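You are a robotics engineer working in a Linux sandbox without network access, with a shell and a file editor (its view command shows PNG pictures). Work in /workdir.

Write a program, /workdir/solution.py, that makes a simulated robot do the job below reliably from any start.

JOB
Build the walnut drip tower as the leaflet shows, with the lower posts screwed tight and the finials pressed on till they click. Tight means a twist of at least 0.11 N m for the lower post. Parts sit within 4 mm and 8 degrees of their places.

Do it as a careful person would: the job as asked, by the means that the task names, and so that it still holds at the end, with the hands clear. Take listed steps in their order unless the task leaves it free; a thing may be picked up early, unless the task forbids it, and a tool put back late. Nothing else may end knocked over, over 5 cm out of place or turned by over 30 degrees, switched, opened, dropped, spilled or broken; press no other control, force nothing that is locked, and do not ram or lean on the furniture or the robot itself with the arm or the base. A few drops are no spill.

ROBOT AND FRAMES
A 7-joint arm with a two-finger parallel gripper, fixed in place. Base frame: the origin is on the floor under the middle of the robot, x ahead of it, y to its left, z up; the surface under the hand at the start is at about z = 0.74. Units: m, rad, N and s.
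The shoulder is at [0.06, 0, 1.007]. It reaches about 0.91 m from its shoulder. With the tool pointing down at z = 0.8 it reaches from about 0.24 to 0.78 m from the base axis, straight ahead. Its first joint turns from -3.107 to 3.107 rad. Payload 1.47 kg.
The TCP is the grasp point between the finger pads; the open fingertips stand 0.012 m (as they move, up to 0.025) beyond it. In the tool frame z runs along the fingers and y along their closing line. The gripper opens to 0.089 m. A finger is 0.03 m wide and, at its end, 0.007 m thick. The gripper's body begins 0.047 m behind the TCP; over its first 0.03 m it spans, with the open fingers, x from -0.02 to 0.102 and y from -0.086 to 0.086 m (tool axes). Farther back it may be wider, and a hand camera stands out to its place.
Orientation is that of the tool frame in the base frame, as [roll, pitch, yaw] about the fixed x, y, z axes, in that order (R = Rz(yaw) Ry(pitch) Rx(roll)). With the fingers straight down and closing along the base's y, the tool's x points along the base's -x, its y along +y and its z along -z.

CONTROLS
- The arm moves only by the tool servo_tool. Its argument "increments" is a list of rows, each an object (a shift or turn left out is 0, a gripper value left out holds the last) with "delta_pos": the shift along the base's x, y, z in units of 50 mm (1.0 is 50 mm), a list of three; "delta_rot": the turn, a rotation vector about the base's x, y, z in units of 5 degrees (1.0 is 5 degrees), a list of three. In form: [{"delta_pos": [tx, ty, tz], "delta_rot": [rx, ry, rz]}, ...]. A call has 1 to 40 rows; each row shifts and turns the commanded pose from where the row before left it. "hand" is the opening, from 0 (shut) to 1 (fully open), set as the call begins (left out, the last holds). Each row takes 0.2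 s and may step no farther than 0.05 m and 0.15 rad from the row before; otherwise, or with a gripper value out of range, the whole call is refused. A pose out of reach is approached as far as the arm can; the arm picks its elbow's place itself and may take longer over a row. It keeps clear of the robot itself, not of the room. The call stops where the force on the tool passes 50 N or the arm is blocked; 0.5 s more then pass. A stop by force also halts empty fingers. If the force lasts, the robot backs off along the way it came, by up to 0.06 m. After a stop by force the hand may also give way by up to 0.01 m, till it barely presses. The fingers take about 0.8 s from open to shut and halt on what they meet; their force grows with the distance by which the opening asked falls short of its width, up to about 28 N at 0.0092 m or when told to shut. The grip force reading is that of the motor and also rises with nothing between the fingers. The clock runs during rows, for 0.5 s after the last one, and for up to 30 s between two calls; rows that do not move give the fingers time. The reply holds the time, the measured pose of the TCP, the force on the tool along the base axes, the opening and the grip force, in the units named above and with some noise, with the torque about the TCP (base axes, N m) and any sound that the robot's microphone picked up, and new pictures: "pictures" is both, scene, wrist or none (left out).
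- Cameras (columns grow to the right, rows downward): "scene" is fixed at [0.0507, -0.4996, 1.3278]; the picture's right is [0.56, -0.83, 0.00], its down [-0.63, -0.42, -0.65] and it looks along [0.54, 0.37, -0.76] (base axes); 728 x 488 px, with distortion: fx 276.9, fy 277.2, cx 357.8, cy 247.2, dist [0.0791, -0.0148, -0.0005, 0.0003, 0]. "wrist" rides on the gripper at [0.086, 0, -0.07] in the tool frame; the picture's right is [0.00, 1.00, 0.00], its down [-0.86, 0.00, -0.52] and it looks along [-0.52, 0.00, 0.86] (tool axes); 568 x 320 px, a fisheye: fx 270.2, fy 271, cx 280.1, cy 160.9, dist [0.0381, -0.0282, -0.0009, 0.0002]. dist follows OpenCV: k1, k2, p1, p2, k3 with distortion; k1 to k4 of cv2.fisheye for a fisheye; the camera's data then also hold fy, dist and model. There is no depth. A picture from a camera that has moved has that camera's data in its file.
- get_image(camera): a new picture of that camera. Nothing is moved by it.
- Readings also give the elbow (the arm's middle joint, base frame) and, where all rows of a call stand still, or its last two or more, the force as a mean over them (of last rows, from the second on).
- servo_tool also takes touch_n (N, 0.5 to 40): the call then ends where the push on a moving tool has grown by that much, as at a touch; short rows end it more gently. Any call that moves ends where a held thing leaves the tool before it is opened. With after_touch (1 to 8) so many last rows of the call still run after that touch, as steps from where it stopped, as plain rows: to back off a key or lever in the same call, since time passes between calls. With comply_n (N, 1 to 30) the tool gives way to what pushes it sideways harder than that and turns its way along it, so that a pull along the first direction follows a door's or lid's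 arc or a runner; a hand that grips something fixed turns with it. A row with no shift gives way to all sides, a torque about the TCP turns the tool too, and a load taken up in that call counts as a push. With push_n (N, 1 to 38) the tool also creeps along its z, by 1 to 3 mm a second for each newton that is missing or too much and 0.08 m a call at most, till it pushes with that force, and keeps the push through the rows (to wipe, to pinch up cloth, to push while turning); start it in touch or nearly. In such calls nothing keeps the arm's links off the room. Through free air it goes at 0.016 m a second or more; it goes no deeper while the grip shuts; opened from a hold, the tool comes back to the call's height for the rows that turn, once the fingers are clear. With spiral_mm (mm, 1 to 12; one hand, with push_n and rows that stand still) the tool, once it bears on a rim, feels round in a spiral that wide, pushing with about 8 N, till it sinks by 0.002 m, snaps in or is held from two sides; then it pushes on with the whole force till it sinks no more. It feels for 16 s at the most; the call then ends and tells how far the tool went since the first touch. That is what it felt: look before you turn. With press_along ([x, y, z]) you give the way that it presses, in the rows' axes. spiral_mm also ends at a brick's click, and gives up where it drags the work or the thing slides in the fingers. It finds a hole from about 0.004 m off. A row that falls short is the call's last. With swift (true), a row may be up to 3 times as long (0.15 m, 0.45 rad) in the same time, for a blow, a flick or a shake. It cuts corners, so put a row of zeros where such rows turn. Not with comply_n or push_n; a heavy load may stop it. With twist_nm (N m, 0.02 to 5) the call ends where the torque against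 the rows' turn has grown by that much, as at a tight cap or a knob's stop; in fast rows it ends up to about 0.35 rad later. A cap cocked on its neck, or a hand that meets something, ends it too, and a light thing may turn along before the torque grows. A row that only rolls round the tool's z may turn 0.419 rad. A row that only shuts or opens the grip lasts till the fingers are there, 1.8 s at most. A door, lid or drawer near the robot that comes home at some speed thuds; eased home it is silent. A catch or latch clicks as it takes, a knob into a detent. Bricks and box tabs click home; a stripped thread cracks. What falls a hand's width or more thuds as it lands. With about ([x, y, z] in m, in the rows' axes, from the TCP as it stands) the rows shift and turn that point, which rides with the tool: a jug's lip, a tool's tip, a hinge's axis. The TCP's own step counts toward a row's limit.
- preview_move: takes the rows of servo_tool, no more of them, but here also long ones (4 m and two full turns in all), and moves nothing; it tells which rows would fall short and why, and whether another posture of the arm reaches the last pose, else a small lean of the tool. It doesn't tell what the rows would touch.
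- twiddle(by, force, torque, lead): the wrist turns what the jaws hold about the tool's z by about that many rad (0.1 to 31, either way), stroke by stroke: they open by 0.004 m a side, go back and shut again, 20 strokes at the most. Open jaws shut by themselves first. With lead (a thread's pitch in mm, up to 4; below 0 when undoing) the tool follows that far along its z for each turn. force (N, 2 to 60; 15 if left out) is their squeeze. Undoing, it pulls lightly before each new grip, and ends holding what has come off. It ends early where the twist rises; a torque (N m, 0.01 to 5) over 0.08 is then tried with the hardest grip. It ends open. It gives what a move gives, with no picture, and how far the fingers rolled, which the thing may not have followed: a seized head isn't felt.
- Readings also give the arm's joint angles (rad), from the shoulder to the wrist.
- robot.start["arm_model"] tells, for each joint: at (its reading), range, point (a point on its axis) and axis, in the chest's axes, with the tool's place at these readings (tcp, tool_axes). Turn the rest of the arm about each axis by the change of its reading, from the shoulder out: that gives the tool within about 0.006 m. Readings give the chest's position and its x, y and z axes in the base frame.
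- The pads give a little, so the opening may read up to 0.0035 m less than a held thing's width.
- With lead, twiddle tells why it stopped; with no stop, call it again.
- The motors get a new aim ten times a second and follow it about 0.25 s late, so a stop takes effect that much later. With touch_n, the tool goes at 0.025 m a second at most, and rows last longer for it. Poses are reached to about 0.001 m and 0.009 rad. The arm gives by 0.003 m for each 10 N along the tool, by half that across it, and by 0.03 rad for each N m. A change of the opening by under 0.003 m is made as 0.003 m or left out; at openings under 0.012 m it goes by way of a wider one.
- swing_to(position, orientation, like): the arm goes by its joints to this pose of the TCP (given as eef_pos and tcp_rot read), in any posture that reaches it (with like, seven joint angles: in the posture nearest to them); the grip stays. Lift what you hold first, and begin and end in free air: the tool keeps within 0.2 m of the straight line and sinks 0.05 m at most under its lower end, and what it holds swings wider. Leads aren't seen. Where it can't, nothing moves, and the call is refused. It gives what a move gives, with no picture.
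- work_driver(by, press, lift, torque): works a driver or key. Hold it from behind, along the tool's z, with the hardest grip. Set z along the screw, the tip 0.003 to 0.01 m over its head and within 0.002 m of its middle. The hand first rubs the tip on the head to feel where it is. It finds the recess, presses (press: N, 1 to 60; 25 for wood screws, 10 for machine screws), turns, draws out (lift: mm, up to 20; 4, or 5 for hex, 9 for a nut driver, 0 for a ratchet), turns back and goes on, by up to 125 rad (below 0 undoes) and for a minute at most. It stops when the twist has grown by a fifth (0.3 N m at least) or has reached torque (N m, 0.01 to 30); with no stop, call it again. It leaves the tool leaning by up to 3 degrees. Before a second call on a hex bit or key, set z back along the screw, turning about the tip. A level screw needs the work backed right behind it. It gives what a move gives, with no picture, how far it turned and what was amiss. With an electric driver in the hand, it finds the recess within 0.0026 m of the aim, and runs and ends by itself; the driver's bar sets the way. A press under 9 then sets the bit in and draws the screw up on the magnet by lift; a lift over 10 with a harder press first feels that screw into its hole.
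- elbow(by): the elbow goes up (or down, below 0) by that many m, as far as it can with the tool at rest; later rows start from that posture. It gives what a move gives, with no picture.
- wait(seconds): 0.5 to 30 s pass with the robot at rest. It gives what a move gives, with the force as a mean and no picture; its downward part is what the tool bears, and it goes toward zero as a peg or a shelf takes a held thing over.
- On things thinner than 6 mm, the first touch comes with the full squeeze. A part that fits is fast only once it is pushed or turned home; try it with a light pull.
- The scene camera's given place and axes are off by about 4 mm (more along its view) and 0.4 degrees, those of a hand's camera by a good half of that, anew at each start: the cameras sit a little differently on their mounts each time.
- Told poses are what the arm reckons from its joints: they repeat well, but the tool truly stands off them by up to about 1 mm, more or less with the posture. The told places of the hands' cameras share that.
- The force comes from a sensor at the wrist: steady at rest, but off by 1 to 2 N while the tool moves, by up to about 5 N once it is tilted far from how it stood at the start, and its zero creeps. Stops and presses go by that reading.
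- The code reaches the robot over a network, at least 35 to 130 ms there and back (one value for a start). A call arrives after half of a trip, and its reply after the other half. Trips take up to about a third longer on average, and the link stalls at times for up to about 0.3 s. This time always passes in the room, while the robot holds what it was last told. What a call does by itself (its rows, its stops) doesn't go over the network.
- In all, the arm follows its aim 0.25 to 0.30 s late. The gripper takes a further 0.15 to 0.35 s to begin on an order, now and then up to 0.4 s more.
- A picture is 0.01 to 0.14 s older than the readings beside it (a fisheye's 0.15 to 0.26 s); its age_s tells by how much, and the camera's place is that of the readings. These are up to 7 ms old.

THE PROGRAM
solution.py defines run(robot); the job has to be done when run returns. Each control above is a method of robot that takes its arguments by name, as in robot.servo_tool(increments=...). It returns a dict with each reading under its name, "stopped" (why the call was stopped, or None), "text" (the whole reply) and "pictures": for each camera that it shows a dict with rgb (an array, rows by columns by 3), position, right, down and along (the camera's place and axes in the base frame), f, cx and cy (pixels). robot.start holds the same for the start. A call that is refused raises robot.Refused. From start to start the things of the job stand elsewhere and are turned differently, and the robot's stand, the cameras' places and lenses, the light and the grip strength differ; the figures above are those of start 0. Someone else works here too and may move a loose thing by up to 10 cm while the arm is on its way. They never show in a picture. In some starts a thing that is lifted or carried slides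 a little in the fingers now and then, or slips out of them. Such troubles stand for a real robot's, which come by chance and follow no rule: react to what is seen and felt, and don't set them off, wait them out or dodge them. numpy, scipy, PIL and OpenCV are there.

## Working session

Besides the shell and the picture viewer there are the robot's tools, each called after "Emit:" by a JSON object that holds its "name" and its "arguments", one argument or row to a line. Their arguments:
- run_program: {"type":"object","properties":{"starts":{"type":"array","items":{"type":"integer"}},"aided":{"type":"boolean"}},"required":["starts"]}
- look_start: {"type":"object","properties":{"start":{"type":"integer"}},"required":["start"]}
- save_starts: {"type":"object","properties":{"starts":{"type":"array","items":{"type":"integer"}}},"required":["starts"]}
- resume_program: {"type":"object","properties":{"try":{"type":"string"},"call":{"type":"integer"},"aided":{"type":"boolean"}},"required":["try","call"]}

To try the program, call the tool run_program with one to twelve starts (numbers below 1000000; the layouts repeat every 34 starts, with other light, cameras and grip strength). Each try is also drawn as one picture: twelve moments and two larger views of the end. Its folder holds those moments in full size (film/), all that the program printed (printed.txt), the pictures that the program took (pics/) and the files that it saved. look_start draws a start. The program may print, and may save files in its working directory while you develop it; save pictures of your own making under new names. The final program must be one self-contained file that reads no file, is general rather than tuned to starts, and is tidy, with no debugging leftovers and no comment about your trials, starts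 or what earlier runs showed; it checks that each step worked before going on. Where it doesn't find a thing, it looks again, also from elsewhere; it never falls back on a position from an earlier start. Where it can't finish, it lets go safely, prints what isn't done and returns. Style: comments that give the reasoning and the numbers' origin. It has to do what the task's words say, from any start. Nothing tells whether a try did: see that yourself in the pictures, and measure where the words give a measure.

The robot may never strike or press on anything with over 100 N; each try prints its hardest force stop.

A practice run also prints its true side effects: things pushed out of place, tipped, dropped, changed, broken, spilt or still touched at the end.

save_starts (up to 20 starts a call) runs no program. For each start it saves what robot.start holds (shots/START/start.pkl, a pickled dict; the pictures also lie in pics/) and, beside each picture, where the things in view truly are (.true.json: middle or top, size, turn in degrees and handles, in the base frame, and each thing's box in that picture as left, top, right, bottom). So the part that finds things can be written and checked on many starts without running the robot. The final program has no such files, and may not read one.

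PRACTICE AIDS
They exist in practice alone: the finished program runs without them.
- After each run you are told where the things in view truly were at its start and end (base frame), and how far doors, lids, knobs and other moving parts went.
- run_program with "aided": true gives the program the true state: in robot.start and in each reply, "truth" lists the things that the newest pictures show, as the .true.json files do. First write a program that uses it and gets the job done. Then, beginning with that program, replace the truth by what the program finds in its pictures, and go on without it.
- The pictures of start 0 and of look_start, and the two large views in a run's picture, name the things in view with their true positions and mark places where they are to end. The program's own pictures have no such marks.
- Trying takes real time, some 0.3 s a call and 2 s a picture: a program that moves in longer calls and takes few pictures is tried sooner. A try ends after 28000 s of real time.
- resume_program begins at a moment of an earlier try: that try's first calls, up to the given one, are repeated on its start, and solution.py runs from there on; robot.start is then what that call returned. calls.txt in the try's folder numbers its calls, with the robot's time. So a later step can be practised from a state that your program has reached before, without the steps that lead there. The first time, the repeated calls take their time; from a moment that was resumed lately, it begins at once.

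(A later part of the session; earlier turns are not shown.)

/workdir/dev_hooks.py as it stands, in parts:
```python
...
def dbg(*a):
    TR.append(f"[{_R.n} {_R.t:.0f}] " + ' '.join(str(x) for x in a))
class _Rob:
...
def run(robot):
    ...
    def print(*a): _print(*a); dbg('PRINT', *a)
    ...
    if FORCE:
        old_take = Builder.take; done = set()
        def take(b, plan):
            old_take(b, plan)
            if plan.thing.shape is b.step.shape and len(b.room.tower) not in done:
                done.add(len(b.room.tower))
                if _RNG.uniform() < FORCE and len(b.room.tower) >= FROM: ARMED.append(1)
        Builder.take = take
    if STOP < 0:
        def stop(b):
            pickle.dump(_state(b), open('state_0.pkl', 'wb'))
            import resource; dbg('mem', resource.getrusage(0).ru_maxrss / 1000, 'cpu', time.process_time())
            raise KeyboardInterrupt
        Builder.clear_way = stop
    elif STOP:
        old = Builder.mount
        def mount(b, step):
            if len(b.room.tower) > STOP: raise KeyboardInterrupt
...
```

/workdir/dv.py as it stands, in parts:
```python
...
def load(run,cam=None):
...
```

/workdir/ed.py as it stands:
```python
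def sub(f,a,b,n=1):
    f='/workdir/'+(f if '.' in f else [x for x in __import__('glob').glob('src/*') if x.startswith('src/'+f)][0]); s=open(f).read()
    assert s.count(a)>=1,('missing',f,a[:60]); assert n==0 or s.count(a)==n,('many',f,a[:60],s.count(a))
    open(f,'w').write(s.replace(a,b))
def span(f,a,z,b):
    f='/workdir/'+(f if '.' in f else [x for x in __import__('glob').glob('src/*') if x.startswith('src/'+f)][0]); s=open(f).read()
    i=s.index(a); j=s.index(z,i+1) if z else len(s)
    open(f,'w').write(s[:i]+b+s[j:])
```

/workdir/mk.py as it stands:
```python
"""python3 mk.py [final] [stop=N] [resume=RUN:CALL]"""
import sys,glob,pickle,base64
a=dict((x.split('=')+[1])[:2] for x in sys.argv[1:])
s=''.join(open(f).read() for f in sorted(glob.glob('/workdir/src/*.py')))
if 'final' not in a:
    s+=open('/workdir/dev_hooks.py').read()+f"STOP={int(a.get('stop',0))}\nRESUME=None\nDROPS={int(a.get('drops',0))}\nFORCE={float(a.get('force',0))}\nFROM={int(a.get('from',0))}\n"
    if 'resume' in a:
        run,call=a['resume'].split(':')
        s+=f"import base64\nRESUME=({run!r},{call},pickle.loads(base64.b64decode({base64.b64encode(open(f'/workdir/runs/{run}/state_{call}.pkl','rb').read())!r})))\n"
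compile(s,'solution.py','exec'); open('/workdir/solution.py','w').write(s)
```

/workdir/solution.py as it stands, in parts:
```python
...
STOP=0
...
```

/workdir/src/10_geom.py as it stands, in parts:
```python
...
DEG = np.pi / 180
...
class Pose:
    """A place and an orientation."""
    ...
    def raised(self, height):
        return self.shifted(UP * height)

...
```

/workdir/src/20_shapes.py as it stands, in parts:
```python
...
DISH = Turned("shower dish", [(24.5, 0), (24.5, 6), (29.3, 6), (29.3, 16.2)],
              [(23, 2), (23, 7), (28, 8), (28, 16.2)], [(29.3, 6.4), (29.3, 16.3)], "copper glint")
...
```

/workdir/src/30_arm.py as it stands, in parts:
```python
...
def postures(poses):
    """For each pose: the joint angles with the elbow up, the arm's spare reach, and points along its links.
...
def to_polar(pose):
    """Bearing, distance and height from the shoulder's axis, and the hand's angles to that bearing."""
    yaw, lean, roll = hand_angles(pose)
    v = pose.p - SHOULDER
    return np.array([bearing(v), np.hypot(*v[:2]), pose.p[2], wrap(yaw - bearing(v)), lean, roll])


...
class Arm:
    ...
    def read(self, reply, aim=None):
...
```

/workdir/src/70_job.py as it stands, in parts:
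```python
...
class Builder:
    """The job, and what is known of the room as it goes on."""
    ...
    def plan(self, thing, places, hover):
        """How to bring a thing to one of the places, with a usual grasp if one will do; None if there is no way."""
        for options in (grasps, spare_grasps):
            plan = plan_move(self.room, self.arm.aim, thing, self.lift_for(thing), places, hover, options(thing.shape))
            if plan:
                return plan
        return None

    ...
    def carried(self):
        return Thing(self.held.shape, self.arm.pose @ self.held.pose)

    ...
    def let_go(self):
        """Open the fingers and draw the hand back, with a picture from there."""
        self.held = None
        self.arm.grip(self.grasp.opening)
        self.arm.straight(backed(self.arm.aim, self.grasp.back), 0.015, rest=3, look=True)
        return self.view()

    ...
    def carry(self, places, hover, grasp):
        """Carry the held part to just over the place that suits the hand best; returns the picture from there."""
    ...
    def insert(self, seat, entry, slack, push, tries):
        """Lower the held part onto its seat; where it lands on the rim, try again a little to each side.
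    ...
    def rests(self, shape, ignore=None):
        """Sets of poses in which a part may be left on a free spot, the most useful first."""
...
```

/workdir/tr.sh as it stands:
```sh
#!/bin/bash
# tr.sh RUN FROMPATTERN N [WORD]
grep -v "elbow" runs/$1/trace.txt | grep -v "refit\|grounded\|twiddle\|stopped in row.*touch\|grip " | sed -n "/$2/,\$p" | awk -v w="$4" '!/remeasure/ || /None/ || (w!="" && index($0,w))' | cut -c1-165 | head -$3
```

```bash
cd /workdir; cat > /tmp/e.py <<'E'
import sys; sys.path.insert(0,'/workdir')
from ed import *
sub('dev_hooks.py','''    if STOP < 0:
''','''    if HOP:
        old_check = Builder.check_dish; hopped = []
        def check(b):
            n = len(b.room.tower) - 1
            if n == min(HOP, 11) and not hopped:
                hopped.append(1); tower = list(b.room.tower); dish = b.room.tower.pop(9); b.room.loose.append(dish)
                places = [pose.raised(0.12) for pose in next(b.rests(DISH, dish))]
                b.take(b.plan(dish, places, 0.025)); b.carry(places, 0.025, b.grasp); dbg('  HOPPED to', b.carried().middle * 1000); b.let_go()
                b.room.tower = tower
            if n >= HOP and len(hopped) == 1: hopped.append(1)
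            if len(hopped) != 1: old_check(b)
        Builder.check_dish = check
    if STOP < 0:
''')
sub('mk.py','''FROM={int(a.get('from',0))}\\n"''','''FROM={int(a.get('from',0))}\\nHOP={int(a.get('hop',0))}\\n"''')
E
python3 /tmp/e.py; for r in 028_start103 028_start105 028_start112 028_start117; do echo $r; grep "==== step 1[01] " runs/$r/trace.txt; done; ls runs/028_start103/state_*.pkl | head -30 | xargs -n1 basename | tr '\n' ' '
```

```text
028_start103
[238 696] ==== step 10 upper post cpu 145 q3 0.302
[259 733] ==== step 11 upper post cpu 150 q3 0.166
028_start105
[252 756] ==== step 10 upper post cpu 227 q3 0.559
[275 798] ==== step 11 upper post cpu 233 q3 0.244
028_start112
[269 699] ==== step 10 upper post cpu 123 q3 -0.047
[290 734] ==== step 11 upper post cpu 126 q3 -0.302
028_start117
[365 1276] ==== step 10 upper post cpu 679 q3 -0.01
[387 1332] ==== step 11 upper post cpu 699 q3 -0.079
state_108.pkl state_131.pkl state_153.pkl state_174.pkl state_196.pkl state_218.pkl state_238.pkl state_259.pkl state_280.pkl state_303.pkl state_350.pkl state_36.pkl state_396.pkl state_427.pkl state_502.pkl state_529.pkl state_552.pkl state_574.pkl state_596.pkl state_60.pkl state_85.pkl 
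```

```bash
cd /workdir; python3 mk.py resume=028_start103:238 hop=10 stop=12
```

```text
(no output)
```

Emit:
{"name": "resume_program", "arguments": {
  "try": "028_start103",
  "call": 238,
  "aided": true
}}

```text
start 103: the program ran to its end; ended at 1303 s after 270 calls; force stops 0; side effects: none; picture: runs/038_start103/film.png
truly, at the start (base frame, m): walnut tower base middle [0.442, 0.314, 0.754], turned -36.0 degrees; upper post middle [0.368, 0.559, 0.82], turned -45.0 degrees; tower shelf middle [0.721, 0.19, 0.758], turned -45.0 degrees; white seat ring middle [0.558, 0.127, 0.754], turned -45.0 degrees; upper post middle [0.407, 0.52, 0.82], turned -45.0 degrees; tower shelf middle [0.663, 0.132, 0.758], turned -45.0 degrees; white seat ring middle [0.611, 0.074, 0.754], turned -45.0 degrees; drip carafe middle [0.22, 0.581, 0.796], turned -45.0 degrees; carafe cover middle [0.247, 0.47, 0.753], turned -125.0 degrees; brew glass middle [0.352, 0.454, 0.793], turned 14.0 degrees; stone filter middle [0.074, 0.479, 0.775], turned 124.0 degrees; shower dish middle [0.298, 0.272, 0.748], turned -39.0 degrees; drip valve middle [0.674, -0.056, 0.77], turned -134.0 degrees; water glass middle [0.137, 0.434, 0.794], turned -45.0 degrees; tower lid middle [0.536, 0.041, 0.76], turned -45.0 degrees; lower post middle [0.259, 0.669, 0.824], turned -45.0 degrees
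truly, at the end (base frame, m): walnut tower base middle [0.442, 0.314, 0.754], turned -36.0 degrees; upper post middle [0.384, 0.357, 0.964], turned -59.0 degrees; tower shelf middle [0.442, 0.315, 0.885], turned -36.0 degrees; white seat ring middle [0.558, 0.127, 0.754], turned -45.0 degrees; upper post middle [0.5, 0.271, 0.964], turned -74.0 degrees; tower shelf middle [0.443, 0.314, 1.023], turned -36.0 degrees; white seat ring middle [0.442, 0.314, 0.89], turned -15.0 degrees; drip carafe middle [0.441, 0.314, 0.808], turned -97.0 degrees; brew glass middle [0.442, 0.315, 0.921], turned -45.0 degrees; stone filter middle [0.442, 0.314, 0.931], turned 73.0 degrees; shower dish middle [0.442, 0.315, 0.97], turned -65.0 degrees; drip valve middle [0.674, -0.056, 0.77], turned -134.0 degrees; water glass middle [0.137, 0.434, 0.794], turned -45.0 degrees; tower lid middle [0.536, 0.041, 0.76], turned -45.0 degrees; lower post middle [0.384, 0.357, 0.837], turned -65.0 degrees; brass finial middle [0.811, 0.214, 0.751], turned 77.0 degrees
Step 10: the shower dish has left its place.
Step 9: the shower dish has slipped out of the fingers.
```

```bash
cd /workdir; ./tr.sh 038_start103 "step 10" 120
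```

```text
[238 0] ==== step 10 upper post cpu 3 q3 0.302
[238 0] plan upper post pick [60.   0.2  0.2] cost 0.0 0.01 at [367.9 560.3 820.6] tilt 0
[247 712]   hold [-1.1  0.2 -0. ] [-0.1 -0.3 -0. ] w 0.0192 err [-0.3  0.8  0.2] truetilt 0
[250 720]   hold [-1.4 -0.3 -0.1] [ 0.  -0.4  0. ] w 0.0192 err [0.3 0.3 0.4] truetilt 0
[255 726]   inserted [0.2 0.1 0.2] [-0.4  0.1  3.6] [31.4  0.8 -0. ]
[259 733] placed upper post [-0.3 -0.1 -0. ] tilt 0.2 err [ 0.2 -0.   0.3] truetilt 0
[259 733] plan shower dish pick [16.4  0.1  0.6] cost 0.3 0.39 at [442.1 315.4 970.2] tilt 1
[268 747]   hold [ 0.   0.1 -0.2] [-0.1 -0.1 -0. ] w 0.058 err [-0.3  0.2 -0.6] truetilt 0
[272 755]   hold [ 0.2  0.1 -0.4] [-0.1 -0.   0. ] w 0.058 err [-0.6 -0.1  0.1] truetilt 1
[272 755]   HOPPED to [210.4 547.9 899.1]
[273 756]     servo_tool 919.9 [0.1 0.6 0. ] heard: thud
[274 758]   check dish {'thud'}
[282 776]   close 3 shower dish [442.1 315.4 970.2] tilt 1 r 0.00 NOT TRUE
[282 776]   remeasure shower dish 3 None
[291 791]   remeasure shower dish 6 None
[291 791] PRINT Step 10: the shower dish has left its place.
[291 791] hunt shower dish [442.1 315.4 970.2] cpu 10
[298 800]   remeasure shower dish 3 None
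[309 857]   close 3 shower dish [409.9 273.8 788.5] tilt 94 r 0.37 NOT TRUE
[319 884]   close 3 shower dish [442.1 315.4 970.2] tilt 1 r 0.00 NOT TRUE
[332 920]   close 3 shower dish [372.1 321.2 789.9] tilt 54 r 0.31 NOT TRUE
[332 920]   tracked shower dish [397.7 264.  783.1] tilt 82 r 0.19 NOT TRUE
[356 964]   remeasure shower dish 10 None
[370 1021]   close 3 shower dish [209.8 547.5 753.2] tilt 0 r 0.66 err [-0.2  0.5 -0.8] truetilt 0
[370 1021]   tracked shower dish [209.8 547.7 753.1] tilt 0 r 0.67 err [-0.2  0.7 -0.9] truetilt 0
[370 1021]   FOUND [209.8 547.7 753.1] tilt 0 r 0.67 err [-0.2  0.7 -0.9] truetilt 0 cpu 125
[370 1021] plan upper post pick [31.4 -0.1  0. ] cost 0.0 0.01 at [500.2 272.  964.3] tilt 0
[380 1043]   hold [-0.5 -0.3 -0.1] [-0.  -0.1 -0. ] w 0.0192 err [-0.2  0.3  0.5] truetilt 0
[380 1043]   set down at tilt 0
[382 1047]   hold [-0.8  0.2 -0.3] [-0.  -0.2  0. ] w 0.0192 err [ 0.3  0.4 -0.1] truetilt 0
[386 1055] ==== step 9 shower dish cpu 130 q3 -0.237
[386 1055] plan shower dish pick [75.2 -0.1  0.1] cost 0.3 0.31 at [209.8 547.7 753.1] tilt 0
[396 1076]   hold [-0.1 -0.2 -0. ] [0.  0.2 0. ] w 0.0585 err [-0.3  0.8 -0.1] truetilt 0
[397 1078]     servo_tool 894.7 [-0.4  0.1  0. ] stopped in row 4: the held thing left the tool
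[398 1080] PRINT Step 9: the shower dish has slipped out of the fingers.
[398 1080] hunt shower dish [267.3 500.6 874. ] cpu 134
[404 1088]   remeasure shower dish 3 None
[414 1128]   close 3 shower dish [239.6 522.5 752.2] tilt 1 r 0.66 err [-0.4 -0.5 -1.8] truetilt 0
[414 1128]   tracked shower dish [239.2 522.8 753.2] tilt 0 r 0.67 err [-0.8 -0.2 -0.8] truetilt 0
[414 1128]   FOUND [239.2 522.8 753.2] tilt 0 r 0.67 err [-0.8 -0.2 -0.8] truetilt 0 cpu 155
[414 1128] ==== step 9 shower dish cpu 156 q3 0.494
[414 1128] plan shower dish pick [67.7 -0.1  0.1] cost 0.3 0.31 at [239.2 522.8 753.2] tilt 0
[424 1150]   hold [ 0.2 -0.  -0.3] [ 0.1  0.  -0. ] w 0.058 err [-0.2  1.  -0.4] truetilt 0
[427 1156]   hold [-0.2 -0.3  0.1] [-0.   0.2 -0. ] w 0.058 err [0.4 0.9 0. ] truetilt 0
[432 1162]   inserted [ 0.3  0.5 -0.3] [-0.4  0.   2.2] [38.7 -0.2 -0.2]
[436 1168] placed shower dish [ 0.2 -1.3 -0. ] tilt 0.7 err [0.6 0.9 0.2] truetilt 0
[436 1168]   check dish set()
[436 1168] ==== step 10 upper post cpu 162 q3 0.061
[436 1168] plan upper post pick [60.   0.1 -0. ] cost 0.0 0.01 at [406.8 520.6 820.7] tilt 0
[445 1184]   hold [-0.6 -0.6  0. ] [ 0.2 -0.2  0. ] w 0.0192 err [0.1 0.7 0.8] truetilt 0
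[448 1192]   hold [-0.6 -0.8  0.2] [ 0.3 -0.3  0. ] w 0.0192 err [0.3 1.1 0.3] truetilt 0
[453 1198]   inserted [-0.1 -0.5  0.3] [-0.9 -0.3  3.9] [31.4 -0.  -0.4]
[457 1205] placed upper post [-0.5 -0.2 -0. ] tilt 0.1 err [0.3 0.8 0.3] truetilt 0
[457 1205]   check dish set()
[457 1205] ==== step 11 upper post cpu 166 q3 -0.11
[457 1205] plan upper post pick [22.5 -0.2  0.1] cost 0.0 0.01 at [409.1 132.4 814.2] tilt 0
[466 1221]   hold [-0.6  0.4 -0.1] [-0.3 -0.2 -0. ] w 0.0192 err [-0.3  0.2  0.4] truetilt 0
[468 1226]   hold [-0.3  0.3 -0. ] [-0.3 -0.1  0. ] w 0.0192 err [-0.1  0.3  0.2] truetilt 0
[473 1233]   inserted [ 0.4 -0.1  0.1] [-0.9 -0.5  3.3] [46.3  0.2  0.2]
[477 1239] placed upper post [ 0.  -0.1 -0. ] tilt 0.1 err [0.3 0.2 0.3] truetilt 0
[477 1239]   check dish set()
[485 1257]   close 3 shower dish [443.  315.7 970.2] tilt 1 r 0.00 err [1.  0.7 0.2] truetilt 0
[485 1257] ==== step 12 shelf cpu 172 q3 0.257
[485 1257] plan shelf pick [-44.9  -0.    0.1] cost 0.0 0.29 at [662.6 133.1 758.5] tilt 0
[496 1282]   hold [ 0.4  0.1 -0.3] [-0.   0.2 -0. ] w 0.058 err [-0.9  0.6  0.3] truetilt 0
[499 1290]   hold [ 0.6  0.6 -0.2] [ 0.   0.2 -0. ] w 0.058 err [-0.1 -0.6 -0. ] truetilt 0
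[504 1297]   inserted [-0.  -0.   0.9] [-0.5 -0.2  3.4] [-36.1  -0.2   0.1]
[508 1303] placed shelf [-1. -0. -0.] tilt 0.3 err [-0.4  0.3  0.1] truetilt 0
[508 1303]   check dish set()
```

```bash
cd /workdir; python3 mk.py resume=028_start112:290 hop=12 stop=13
```

```text
(no output)
```

Emit:
{"name": "resume_program", "arguments": {
  "try": "028_start112",
  "call": 290,
  "aided": true
}}

```text
start 112: the program ran to its end; ended at 1414 s after 357 calls; force stops 0; side effects: none; picture: runs/039_start112/film.png
truly, at the start (base frame, m): walnut tower base middle [0.484, -0.119, 0.754], turned -167.0 degrees; upper post middle [0.614, 0.083, 0.82], turned -88.0 degrees; tower shelf middle [0.594, -0.425, 0.758], turned -90.0 degrees; white seat ring middle [0.341, -0.473, 0.754], turned 92.0 degrees; upper post middle [0.616, 0.028, 0.82], turned -88.0 degrees; tower shelf middle [0.512, -0.425, 0.758], turned -90.0 degrees; white seat ring middle [0.434, -0.43, 0.754], turned -90.0 degrees; drip carafe middle [0.519, 0.199, 0.796], turned -88.0 degrees; carafe cover middle [0.423, 0.21, 0.753], turned -88.0 degrees; brew glass middle [0.552, 0.023, 0.793], turned -179.0 degrees; stone filter middle [0.533, 0.113, 0.775], turned -145.0 degrees; shower dish middle [0.314, -0.123, 0.748], turned 145.0 degrees; drip valve middle [0.432, -0.642, 0.764], turned -116.0 degrees; water glass middle [0.359, 0.148, 0.794], turned -88.0 degrees; tower lid middle [0.358, -0.4, 0.76], turned -90.0 degrees; lower post middle [0.607, 0.238, 0.824], turned -88.0 degrees
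truly, at the end (base frame, m): walnut tower base middle [0.485, -0.12, 0.754], turned -167.0 degrees; upper post middle [0.415, -0.136, 0.964], turned 136.0 degrees; tower shelf middle [0.484, -0.12, 0.885], turned 13.0 degrees; white seat ring middle [0.341, -0.473, 0.754], turned 92.0 degrees; upper post middle [0.555, -0.104, 0.964], turned -139.0 degrees; tower shelf middle [0.485, -0.12, 1.023], turned 13.0 degrees; white seat ring middle [0.484, -0.12, 0.89], turned -60.0 degrees; drip carafe middle [0.485, -0.119, 0.808], turned -127.0 degrees; carafe cover middle [0.486, -0.119, 0.858], turned -135.0 degrees; brew glass middle [0.485, -0.121, 0.921], turned 165.0 degrees; stone filter middle [0.485, -0.122, 0.931], turned -175.0 degrees; shower dish middle [0.485, -0.12, 0.97], turned -83.0 degrees; drip valve middle [0.432, -0.642, 0.764], turned -116.0 degrees; water glass middle [0.359, 0.148, 0.794], turned -88.0 degrees; tower lid middle [0.358, -0.4, 0.76], turned -90.0 degrees; lower post middle [0.415, -0.136, 0.837], turned -152.0 degrees
Step 12: the shower dish has left its place.
```

```bash
cd /workdir; ./tr.sh 039_start112 "step 11" 140 | grep -v "hold \["
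```

```text
[290 0] ==== step 11 upper post cpu 2 q3 -0.302
[290 0] plan upper post pick [-0.  -0.5  0.6] cost 0.0 0.05 at [615.2  28.2 821.3] tilt 1
[307 763]   inserted [-0.2 -0.7  0.2] [ 0.1 -0.6 -0.6] [-8.8  0.1 -0.1]
[311 770] placed upper post [ 0.2 -0.7 -0. ] tilt 0.2 err [0.5 0.1 0.8] truetilt 0
[311 770] plan shower dish pick [-32.7  -0.6  -0. ] cost 0.0 0.59 at [ 485.5 -118.8  970.6] tilt 1
[320 784]   SLID [ 0.1  0.2 -2.2] [-0.1 -1.6 -0. ] w 0.0581 err [ 0.8 -1.3  1.8] truetilt 3
[323 792]   HOPPED to [410.3 353.7 892.6]
[324 793]     servo_tool 907.6 [ 0.1  0.6 -1. ] heard: thud
[325 795] ==== step 12 shelf cpu 8 q3 0.347
[325 795] plan shelf pick [-89.9  -0.2   0.3] cost 0.0 0.18 at [ 512.4 -423.5  759.4] tilt 0
[344 832]   inserted [ 0.6 -0.4  0.7] [0.2 0.1 3.4] [12.6 -0.5 -0.3]
[348 839] placed shelf [ 0.5 -0.7 -0. ] tilt 0.3 err [ 0.9 -0.2  0.5] truetilt 0
[348 839]   check dish {'thud'}
[357 859]   close 3 shower dish [ 485.9 -119.8  970.6] tilt 1 r 0.00 NOT TRUE
[357 859]   remeasure shower dish 3 None
[362 868]     servo_tool 1095.3 [-0.1  0.9 -1.1] out of reach, approached as far as the arm can: row 1 (row 1: the arm would meet the robot's body
[364 869]     servo_tool 1095.5 [ 0.2  0.6 -1. ] out of reach, approached as far as the arm can: row 1 (row 1: the arm would meet the robot's body
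[366 871]     servo_tool 1096.5 [ 0.5  0.7 -1. ] out of reach, approached as far as the arm can: row 1 (row 1: the arm would meet the robot's body
[368 873]     servo_tool 1096.5 [ 0.1  0.9 -1.1] out of reach, approached as far as the arm can: row 1 (row 1: the arm would meet the robot's body
[370 875]     servo_tool 1096.7 [ 0.   0.8 -1.5] out of reach, approached as far as the arm can: row 1 (row 1: the arm would meet the robot's body
[372 877]     servo_tool 1108.1 [-0.1  0.9 -1.2] out of reach, approached as far as the arm can: row 1 (row 1: the arm would meet the robot's body
[374 878]     servo_tool 1108.8 [ 0.   1.1 -1.3] out of reach, approached as far as the arm can: row 1 (row 1: the arm would meet the robot's body
[376 880]     servo_tool 1110.8 [ 0.2  0.9 -1. ] out of reach, approached as far as the arm can: row 1 (row 1: the arm would meet the robot's body
[377 881]   remeasure shower dish 4 None
[377 881] PRINT Step 12: the shower dish has left its place.
[377 881] hunt shower dish [ 485.9 -119.8  970.6] cpu 17
[381 885]     servo_tool 1096.0 [ 0.   0.9 -1.2] out of reach, approached as far as the arm can: row 1 (row 1: the arm would meet the robot's body
[383 887]     servo_tool 1096.2 [ 0.4  0.9 -1.2] out of reach, approached as far as the arm can: row 1 (row 1: the arm would meet the robot's body
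[385 889]     servo_tool 1096.1 [ 0.1  0.7 -1.6] out of reach, approached as far as the arm can: row 1 (row 1: the arm would meet the robot's body
[387 890]     servo_tool 1096.2 [-0.1  1.  -1.3] out of reach, approached as far as the arm can: row 1 (row 1: the arm would meet the robot's body
[389 893]     servo_tool 1096.1 [-0.3  0.8 -1.3] out of reach, approached as far as the arm can: row 1 (row 1: the arm would meet the robot's body
[391 894]     servo_tool 1098.4 [ 0.1  1.  -1.5] out of reach, approached as far as the arm can: row 1 (row 1: the arm would meet the robot's body
[393 896]     servo_tool 1099.3 [-0.3  0.8 -1. ] out of reach, approached as far as the arm can: row 1 (row 1: the arm would meet the robot's body
[395 898]     servo_tool 1104.3 [ 0.2  0.8 -1.5] out of reach, approached as far as the arm can: row 1 (row 1: the arm would meet the robot's body
[396 899]   remeasure shower dish 1 None
[397 911]     servo_tool 1104.2 [-0.2  1.  -1.7] out of reach, approached as far as the arm can: row 1 (row 1: the arm would meet the robot's body
[399 913]     servo_tool 1104.1 [-0.2  1.  -1.4] out of reach, approached as far as the arm can: row 1 (row 1: the arm would meet the robot's body
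[401 915]     servo_tool 1104.2 [-0.2  0.9 -1.4] out of reach, approached as far as the arm can: row 1 (row 1: the arm would meet the robot's body
[403 916]     servo_tool 1104.2 [ 0.   0.8 -1.6] out of reach, approached as far as the arm can: row 1 (row 1: the arm would meet the robot's body
[405 918]     servo_tool 1104.2 [-0.1  0.9 -1.5] out of reach, approached as far as the arm can: row 1 (row 1: the arm would meet the robot's body
[407 920]     servo_tool 1104.2 [-0.2  1.  -1.3] out of reach, approached as far as the arm can: row 1 (row 1: the arm would meet the robot's body
[409 922]     servo_tool 1104.2 [-0.3  1.  -1.4] out of reach, approached as far as the arm can: row 1 (row 1: the arm would meet the robot's body
[411 924]     servo_tool 1104.2 [-0.2  1.  -1.5] out of reach, approached as far as the arm can: row 1 (row 1: the arm would meet the robot's body
[413 926]     servo_tool 1104.2 [ 0.1  0.9 -1.6] out of reach, approached as far as the arm can: row 1 (row 1: the arm would meet the robot's body
[418 935]   close 1 shower dish [347.7 -72.3 767.6] tilt 81 r 0.68 NOT TRUE
[430 963]   close 3 shower dish [ 485.9 -119.8  970.6] tilt 1 r 0.00 NOT TRUE
[443 994]   close 3 shower dish [396.1  19.1 772.5] tilt 62 r 0.67 NOT TRUE
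[443 994]   tracked shower dish [ 485.8 -120.   962.3] tilt 0 r 0.00 NOT TRUE
[470 1044]   remeasure shower dish 11 None
[478 1094]   close 3 shower dish [461.2 309.8 748. ] tilt 0 r 0.65 err [-0.8 -1.2  0. ] truetilt 0
[478 1094]   tracked shower dish [461.7 310.3 747.9] tilt 0 r 0.58 err [-0.3 -0.7 -0.1] truetilt 0
[478 1094]   FOUND [461.7 310.3 747.9] tilt 0 r 0.58 err [-0.3 -0.7 -0.1] truetilt 0 cpu 102
[478 1094] plan shelf pick [12.7 -0.1  0.2] cost 0.3 0.39 at [ 485.9 -120.2 1023.5] tilt 0
[488 1117]   set down at tilt 0
[495 1132] plan upper post pick [-9.7 -0.1  0.2] cost 0.0 0.02 at [ 555.7 -104.3  964.8] tilt 0
[505 1151]   set down at tilt 0
[511 1164] plan upper post pick [-24.7  -0.1   0.3] cost 0.0 0.03 at [ 415.  -136.1  964.8] tilt 0
[520 1180]   set down at tilt 0
[526 1193] ==== step 9 shower dish cpu 113 q3 -0.305
[526 1193] plan shower dish pick [-34.3   7.9  -0. ] cost 0.62 0.83 at [461.7 310.3 747.9] tilt 0
[544 1231]   inserted [ 0.3 -0.2 -0.7] [-0.3 -0.3  0.7] [-17.3   7.8   0.1]
[548 1237] placed shower dish [ 0.2 -0.4 -0. ] tilt 0.5 err [ 0.3 -0.3  0.6] truetilt 0
[548 1237]   check dish set()
[548 1237] ==== step 10 upper post cpu 123 q3 -0.48
[548 1237] plan upper post pick [-22.5  -0.1   0.2] cost 0.0 0.24 at [ 634.4 -245.9  813.3] tilt 0
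[567 1270]   inserted [-0.1  0.5  0.1] [-0.4  0.7 -1.8] [-121.3    0.2    0.2]
[571 1276] placed upper post [ 0.  -0.2 -0. ] tilt 0.2 err [-0.3  0.6  0.8] truetilt 0
[571 1276]   check dish set()
[571 1276] ==== step 11 upper post cpu 127 q3 -0.021
[571 1276] plan upper post pick [15.  -0.1  0.2] cost 0.0 0.19 at [499.9 188.7 819.7] tilt 0
[588 1306]   inserted [ 0.3 -0.   0.1] [-0.5  0.5  1.8] [-62.2   0.3  -0. ]
[592 1313] placed upper post [ 0.1 -0.6 -0. ] tilt 0.2 err [ 0.  -0.6  0.8] truetilt 0
[592 1313]   check dish set()
[599 1327]   close 3 shower dish [ 485.  -120.1  970.6] tilt 0 r 0.00 err [-0.  -0.1  0.6] truetilt 0
[599 1327] ==== step 12 shelf cpu 131 q3 0.012
[599 1327] plan shelf pick [60.  -0.1  0.3] cost 0.86 1.6 at [364.7 398.5 746.1] tilt 0
[617 1361]   inserted [ 0.2 -0.   0.8] [0.  0.4 1.3] [13.1  0.2  0.2]
[621 1367] placed shelf [-0.3 -0.3 -0. ] tilt 0.4 err [ 0.9 -1.1  0.5] truetilt 0
[621 1367]   check dish set()
[621 1367] ==== step 13 finial cpu 136 q3 0.021
[621 1367] plan finial pick [-37.5  24.6   0.1] cost 1.96 3.32 at [ 691.1 -513.3  753.1] tilt 1
[641 1402]   inserted [ 0.3 -0.   1.3] [-0.5  0.5  2.3] [-24.3  24.2   0.1]
[647 1414]   check dish {'snap'}
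```

```bash
cd /workdir; sed -n '/^\[348 /,/^\[420 /p' runs/039_start112/trace.txt | cut -c1-260 | head -40; python3 - <<'E'
exec(open('/workdir/dv.py').read())
L=pickle.load(open('runs/039_start112/log.pkl','rb'))
for l in L:
    if 345<l['n']<432:
        P=Pose(l['p'],l['R']); c=to_polar(P); print(l['n'],l['tag'][:30],(l['p']*1000).round(),c[1].round(3),(c[[0,3,4,5]]/DEG).round(),postures([P]).angles[0].round(2),postures([P]).spare.round(3))
E
sed -n 1,92p src/30_arm.py; grep -c "meet the robot" runs/02[2-8]_*/trace.txt | grep -v ":0"
```

```text
[348 839]   refit [ 0.3 -1.   0. ] 0.5 support None err [ 0.2  0.4 -4.5] truetilt 0
[348 839]   remeasure shelf 2 [0.6 0.3 0.6] tilt 0.4 r 0.79 z 1019.1
[348 839]   remeasure shelf 2 [0.6 0.3 0.6] tilt 0.4 r 0.79 z 1019.1
[348 839] placed shelf [ 0.5 -0.7 -0. ] tilt 0.3 err [ 0.9 -0.2  0.5] truetilt 0
[348 839]   check dish {'thud'}
[357 859]   close 3 shower dish [ 485.9 -119.8  970.6] tilt 1 r 0.00 NOT TRUE
[357 859]   remeasure shower dish 3 None
[360 866]     elbow 52 -> 52 q [-0.83, -0.74, 0.2]
[362 868]     servo_tool 1095.3 [-0.1  0.9 -1.1] out of reach, approached as far as the arm can: row 1 (row 1: the arm would meet the robot's body
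[363 868]     elbow 57 -> 57 q [-0.84, -0.75, 0.21]
[364 869]     servo_tool 1095.5 [ 0.2  0.6 -1. ] out of reach, approached as far as the arm can: row 1 (row 1: the arm would meet the robot's body
[365 870]     elbow 57 -> 57 q [-0.84, -0.75, 0.21]
[366 871]     servo_tool 1096.5 [ 0.5  0.7 -1. ] out of reach, approached as far as the arm can: row 1 (row 1: the arm would meet the robot's body
[367 872]     elbow 59 -> 58 q [-0.84, -0.76, 0.22]
[368 873]     servo_tool 1096.5 [ 0.1  0.9 -1.1] out of reach, approached as far as the arm can: row 1 (row 1: the arm would meet the robot's body
[369 874]     elbow 58 -> 58 q [-0.84, -0.76, 0.22]
[370 875]     servo_tool 1096.7 [ 0.   0.8 -1.5] out of reach, approached as far as the arm can: row 1 (row 1: the arm would meet the robot's body
[371 876]     elbow 60 -> 60 q [-0.84, -0.76, 0.22]
[372 877]     servo_tool 1108.1 [-0.1  0.9 -1.2] out of reach, approached as far as the arm can: row 1 (row 1: the arm would meet the robot's body
[373 878]     elbow 105 -> 105 q [-0.97, -0.81, 0.36]
[374 878]     servo_tool 1108.8 [ 0.   1.1 -1.3] out of reach, approached as far as the arm can: row 1 (row 1: the arm would meet the robot's body
[375 879]     elbow 105 -> 105 q [-0.97, -0.81, 0.36]
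[376 880]     servo_tool 1110.8 [ 0.2  0.9 -1. ] out of reach, approached as far as the arm can: row 1 (row 1: the arm would meet the robot's body
[377 881]     elbow 105 -> 105 q [-0.97, -0.8, 0.36]
[377 881]   remeasure shower dish 4 None
[377 881] PRINT Step 12: the shower dish has left its place.
[377 881] hunt shower dish [ 485.9 -119.8  970.6] cpu 17
[379 883]     elbow 82 -> 49 q [-0.82, -0.74, 0.19]
[381 885]     servo_tool 1096.0 [ 0.   0.9 -1.2] out of reach, approached as far as the arm can: row 1 (row 1: the arm would meet the robot's body
[382 886]     elbow 51 -> 51 q [-0.82, -0.74, 0.19]
[383 887]     servo_tool 1096.2 [ 0.4  0.9 -1.2] out of reach, approached as far as the arm can: row 1 (row 1: the arm would meet the robot's body
[384 888]     elbow 51 -> 51 q [-0.82, -0.74, 0.19]
[385 889]     servo_tool 1096.1 [ 0.1  0.7 -1.6] out of reach, approached as far as the arm can: row 1 (row 1: the arm would meet the robot's body
[386 890]     elbow 52 -> 52 q [-0.82, -0.75, 0.19]
[387 890]     servo_tool 1096.2 [-0.1  1.  -1.3] out of reach, approached as far as the arm can: row 1 (row 1: the arm would meet the robot's body
[388 891]     elbow 52 -> 52 q [-0.82, -0.75, 0.19]
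[389 893]     servo_tool 1096.1 [-0.3  0.8 -1.3] out of reach, approached as far as the arm can: row 1 (row 1: the arm would meet the robot's body
[390 894]     elbow 103 -> 102 q [-0.98, -0.8, 0.36]
[391 894]     servo_tool 1098.4 [ 0.1  1.  -1.5] out of reach, approached as far as the arm can: row 1 (row 1: the arm would meet the robot's body
[392 895]     elbow 105 -> 105 q [-0.98, -0.8, 0.37]
346 let_go<mount<mount<<module> [ 485. -119. 1064.] 0.441 [-16.  28.  -1.  -0.] [-0.27 -0.12  0.    1.9  -0.01  1.37 -0.49] [0.17]
348 visit<side_view<inspect<mount [ 470.  -51. 1083.] 0.413 [-7. 19. -1.  0.] [-0.12 -0.21 -0.    1.93 -0.    1.43 -0.34] [0.18]
351 visit<look_close<check_dish<ch [ 448. -163. 1088.] 0.421 [ -23. -108.  -11.    0.] [-0.5  -0.24 -0.    1.96  0.2   1.38  1.74] [0.19]
354 visit<look_close<check_dish<ch [ 542. -136. 1089.] 0.5 [-16.  -0. -11.  -0.] [-0.27  0.27  0.    1.32  0.    1.75  0.  ] [0.07]
357 visit<look_close<check_dish<ch [ 477.  -63. 1088.] 0.422 [ -9. 107. -11.   0.] [-0.04 -0.23 -0.    1.96 -0.2   1.38 -1.73] [0.18]
361 visit<look_round<check_dish<ch [ 399. -185. 1096.] 0.386 [-29.  13.  31.  -0.] [-0.57 -0.72 -0.    2.49  0.2   0.86 -0.39] [0.32]
380 visit<look_round<hunt<recover [ 399. -184. 1096.] 0.386 [-29.  13.  31.  -0.] [-0.57 -0.72 -0.    2.49  0.2   0.86 -0.38] [0.32]
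418 visit<look_close<track_down<hu [343. -42. 856.] 0.286 [ -8. 109. -12.  -0.] [-0.03 -0.5  -0.    2.88 -0.3   0.75 -1.57] [0.43]
423 visit<look_close<track_down<hu [ 448. -164. 1089.] 0.421 [ -23. -107.  -12.    0.] [-0.51 -0.24 -0.    1.97  0.2   1.37  1.73] [0.19]
426 visit<look_close<track_down<hu [ 542. -136. 1088.] 0.5 [-16.  -0. -12.   0.] [-0.28  0.28  0.    1.31  0.    1.76  0.  ] [0.07]
430 visit<look_close<track_down<hu [ 476.  -63. 1088.] 0.421 [ -9. 108. -12.   0.] [-0.04 -0.24 -0.    1.96 -0.2   1.38 -1.73] [0.19]


# ----------------------------------------------------------- hand and arm

# These figures and those of the hand are from the robot's description.
TABLE = 0.74
SHOULDER = np.array([0.06, 0.0, 1.007])
FULL_OPENING = 0.089
LINK_RADIUS = 0.07      # of upper arm and forearm, with a margin
FLIP = np.diag([1.0, -1.0, -1.0])
# The hand camera in the tool frame; its columns are right, down and along.
LENS = Pose([0.086, 0, -0.07], [[0, -0.8556, -0.5176], [1, 0, 0], [0, -0.5176, 0.8556]])
LENS_TILT = 31.2 * DEG


def hand_pose(p, yaw, lean=0.0, roll=0.0):
    """The hand pointing down, its camera on the side yaw; a lean lifts the camera."""
    return Pose(p, Rotation.from_euler("ZXY", [yaw, roll, -lean]).as_matrix() @ FLIP)


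def hand_angles(pose):
    """The yaw, lean and roll of hand_pose."""
    yaw, roll, pitch = Rotation.from_matrix(pose.R @ FLIP).as_euler("ZXY")
    return yaw, -pitch, roll


def outward(p):
    return bearing(p - SHOULDER)


def tip_depth(width):
    """How far the fingertips stand beyond the TCP: they swing on 55 mm links."""
    return np.sqrt(0.055 ** 2 - (width / 2 - 0.009) ** 2) - 0.030


def hand_balls(width):
    """The hand as balls (x, y, z, radius) in the tool frame; the fingertips come first."""
    tip, pad = tip_depth(width), width / 2
    # Along their edges the points are so close that a tray's rim can't pass between them.
    edges = [(x, 0) for x in np.linspace(-0.015, 0.015, 9)] + list(product((-0.015, 0.015), np.arange(4, 21, 4) * MM))
    balls = [(x, side * (pad + y), tip - z, 0.0) for side in (-1, 1)
             for x, z in edges + [(0, 0.007), (0, 0.014)] for y in np.linspace(0, 0.007 + z / 6, 2 if z else 3)]
    for side in (-1, 1):
        for x in (-0.01, 0, 0.01):
            balls += [(x, side * (pad + 0.006), tip - 0.025, 0.006), (x, side * (pad + 0.009), tip - 0.039, 0.009)]
        balls += [(0, side * (pad + 0.016), tip - 0.058, 0.016), (0, side * (pad + 0.028), tip - 0.08, 0.015)]
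    balls += [(0, y, -0.07, 0.024) for y in (-0.032, -0.011, 0.011, 0.032)]
    balls += [(0, y, z, 0.036) for y in (-0.02, 0.02) for z in (-0.095, -0.13)]
    balls += [(0, 0, z, 0.044) for z in (-0.17, -0.21, -0.25)]
    balls += [(-0.043, 0, -0.088, 0.024), (-0.043, 0, -0.113, 0.024)]          # sensor box
    balls += [(0.05, 0, -0.115, 0.012), (0.07, 0, -0.10, 0.012), (0.093, 0, -0.081, 0.025)]  # camera
    return np.array(balls)


Postures = namedtuple("Postures", "angles spare links")


def postures(poses):
    """For each pose: the joint angles with the elbow up, the arm's spare reach, and points along its links.

    Link lengths are those of robot.start["arm_model"]. The wrist lies 0.247 m
    behind the TCP and 0.076 m to the side, in the plane of forearm and tool.
    """
    def dot(a, b):
        return (a * b).sum(1)

    def link(slope):
        return out * np.sin(slope)[:, None] + UP * np.cos(slope)[:, None]

    upper, fore = np.hypot(0.0525, 0.293), np.hypot(0.0775, 0.3425)
    p, x, z = np.array([(pose.p - SHOULDER, pose.R[:, 0], pose.axis) for pose in poses]).swapaxes(0, 1)
    forearm = unit(p * [1, 1, 0])
    for _ in range(8):
        side = unit(forearm - dot(forearm, z)[:, None] * z)
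        wrist = p - 0.247 * z - 0.076 * side
        out, span = unit(wrist * [1, 1, 0]), np.linalg.norm(wrist, axis=1)
        slope, d = np.arccos(wrist[:, 2] / span), np.clip(span, 0.06, upper + fore)
        first = slope - np.arccos(np.minimum(1, (upper ** 2 + d * d - fore ** 2) / (2 * upper * d)))
        second = slope + np.arccos(np.minimum(1, (fore ** 2 + d * d - upper ** 2) / (2 * fore * d))) + 0.2225
        before, forearm = forearm, link(second)
    normal, hinge = np.cross(UP, out), np.cross(side, z)
    q = np.array([bearing(out.T), first - 0.1773, 0 * first, second - first + 0.1773,
                  np.arctan2(dot(np.cross(normal, hinge), forearm), dot(normal, hinge)),
                  np.arccos(np.clip(dot(forearm, z), -1, 1)), np.arctan2(dot(np.cross(side, x), z), dot(side, x))])
    # Keep off the mast behind the shoulder, the joints' limits, and the straight wrist, where the arm has to whirl.
    usable = ((abs(q[0]) < 1.8) & (q[3] < 3.08) & (abs(q[4]) < 1.9) & (q[5] > 0.3) & (q[5] < 2.9) & (abs(q[6]) < 2.9)
              & (dot(before, forearm) > np.cos(0.05)))
    elbow = upper * link(first)
    links = np.concatenate([np.linspace(0 * elbow, elbow, 5, axis=1), np.linspace(elbow, wrist, 7, axis=1)], 1)
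    return Postures(q.T, np.where(usable, upper + fore - span, -1.0), SHOULDER + links)


runs/023_start36/trace.txt:1
runs/025_start73/trace.txt:1
```

```bash
cd /workdir; python3 mk.py final; cp solution.py /tmp/solution_v8.py; rm -rf /tmp/src_bak8; cp -r src /tmp/src_bak8; diff /tmp/solution_v7.py solution.py; awk 'length>120' solution.py | wc -l
```

```text
577c577
<         self.robot, self.heard = robot, ""
---
>         self.robot, self.heard = robot, set()
587c587,588
<         self.heard += "".join(row for row in reply["text"].splitlines() if row.startswith("heard"))
---
>         self.heard |= {sound for row in reply["text"].splitlines() if row.startswith("heard")
>                        for sound in ("snap", "thud") if sound in row}
2083a2085,2110
>     def check_dish(self):
>         """See that the dish is still in the brew glass: nothing holds it down, so a jar can make it hop out.
> 
>         It is looked at when something was heard to fall, and before the upper shelf bars the way to it.
>         """
>         index = 1 + [step.shape for step in STEPS].index(DISH)
>         later, fell = self.room.tower[index + 1:], "thud" in self.arm.heard
>         self.arm.heard.discard("thud")
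>         if not later or not fell and [thing.shape for thing in later] != [UPPER_POST] * 2:
>             return
>         dish, step = self.room.tower[index], STEPS[index - 1]
>         views = self.look_close(dish)
>         if not self.in_place(self.remeasure(dish, views), step):
>             views += self.look_round(dish.middle)
>         seen = self.remeasure(dish, views)
>         if self.in_place(seen, step) or len(views) < 2:
>             return
>         if any(thing.shape is FINIAL for thing in later):
>             print("Not in place, and out of reach under the upper shelf: shower dish")
>             return
>         # What came after the dish is taken off again, from the top down.
>         del self.room.tower[index:]
>         self.room.loose += later[::-1]
>         self.room.doubtful.append(dish)
>         raise Lost("the shower dish has left its place", dish)
> 
2123c2150
<         self.arm.heard = ""
---
>         self.arm.heard.discard("snap")
2137a2165
>         self.check_dish()
2160c2188
<         setbacks = 0
---
>         setbacks, most = 0, 1
2162c2190
<             done = len(self.room.tower)
---
>             number = len(self.room.tower)
2172c2200
<                 print(f"Step {done}: {trouble}.")
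---
>                 print(f"Step {number}: {trouble}.")
2175c2203,2204
<             setbacks = 0 if len(self.room.tower) > done else setbacks + 1
---
>             setbacks = 0 if len(self.room.tower) > most else setbacks + 1
>             most = max(most, len(self.room.tower))
0
```

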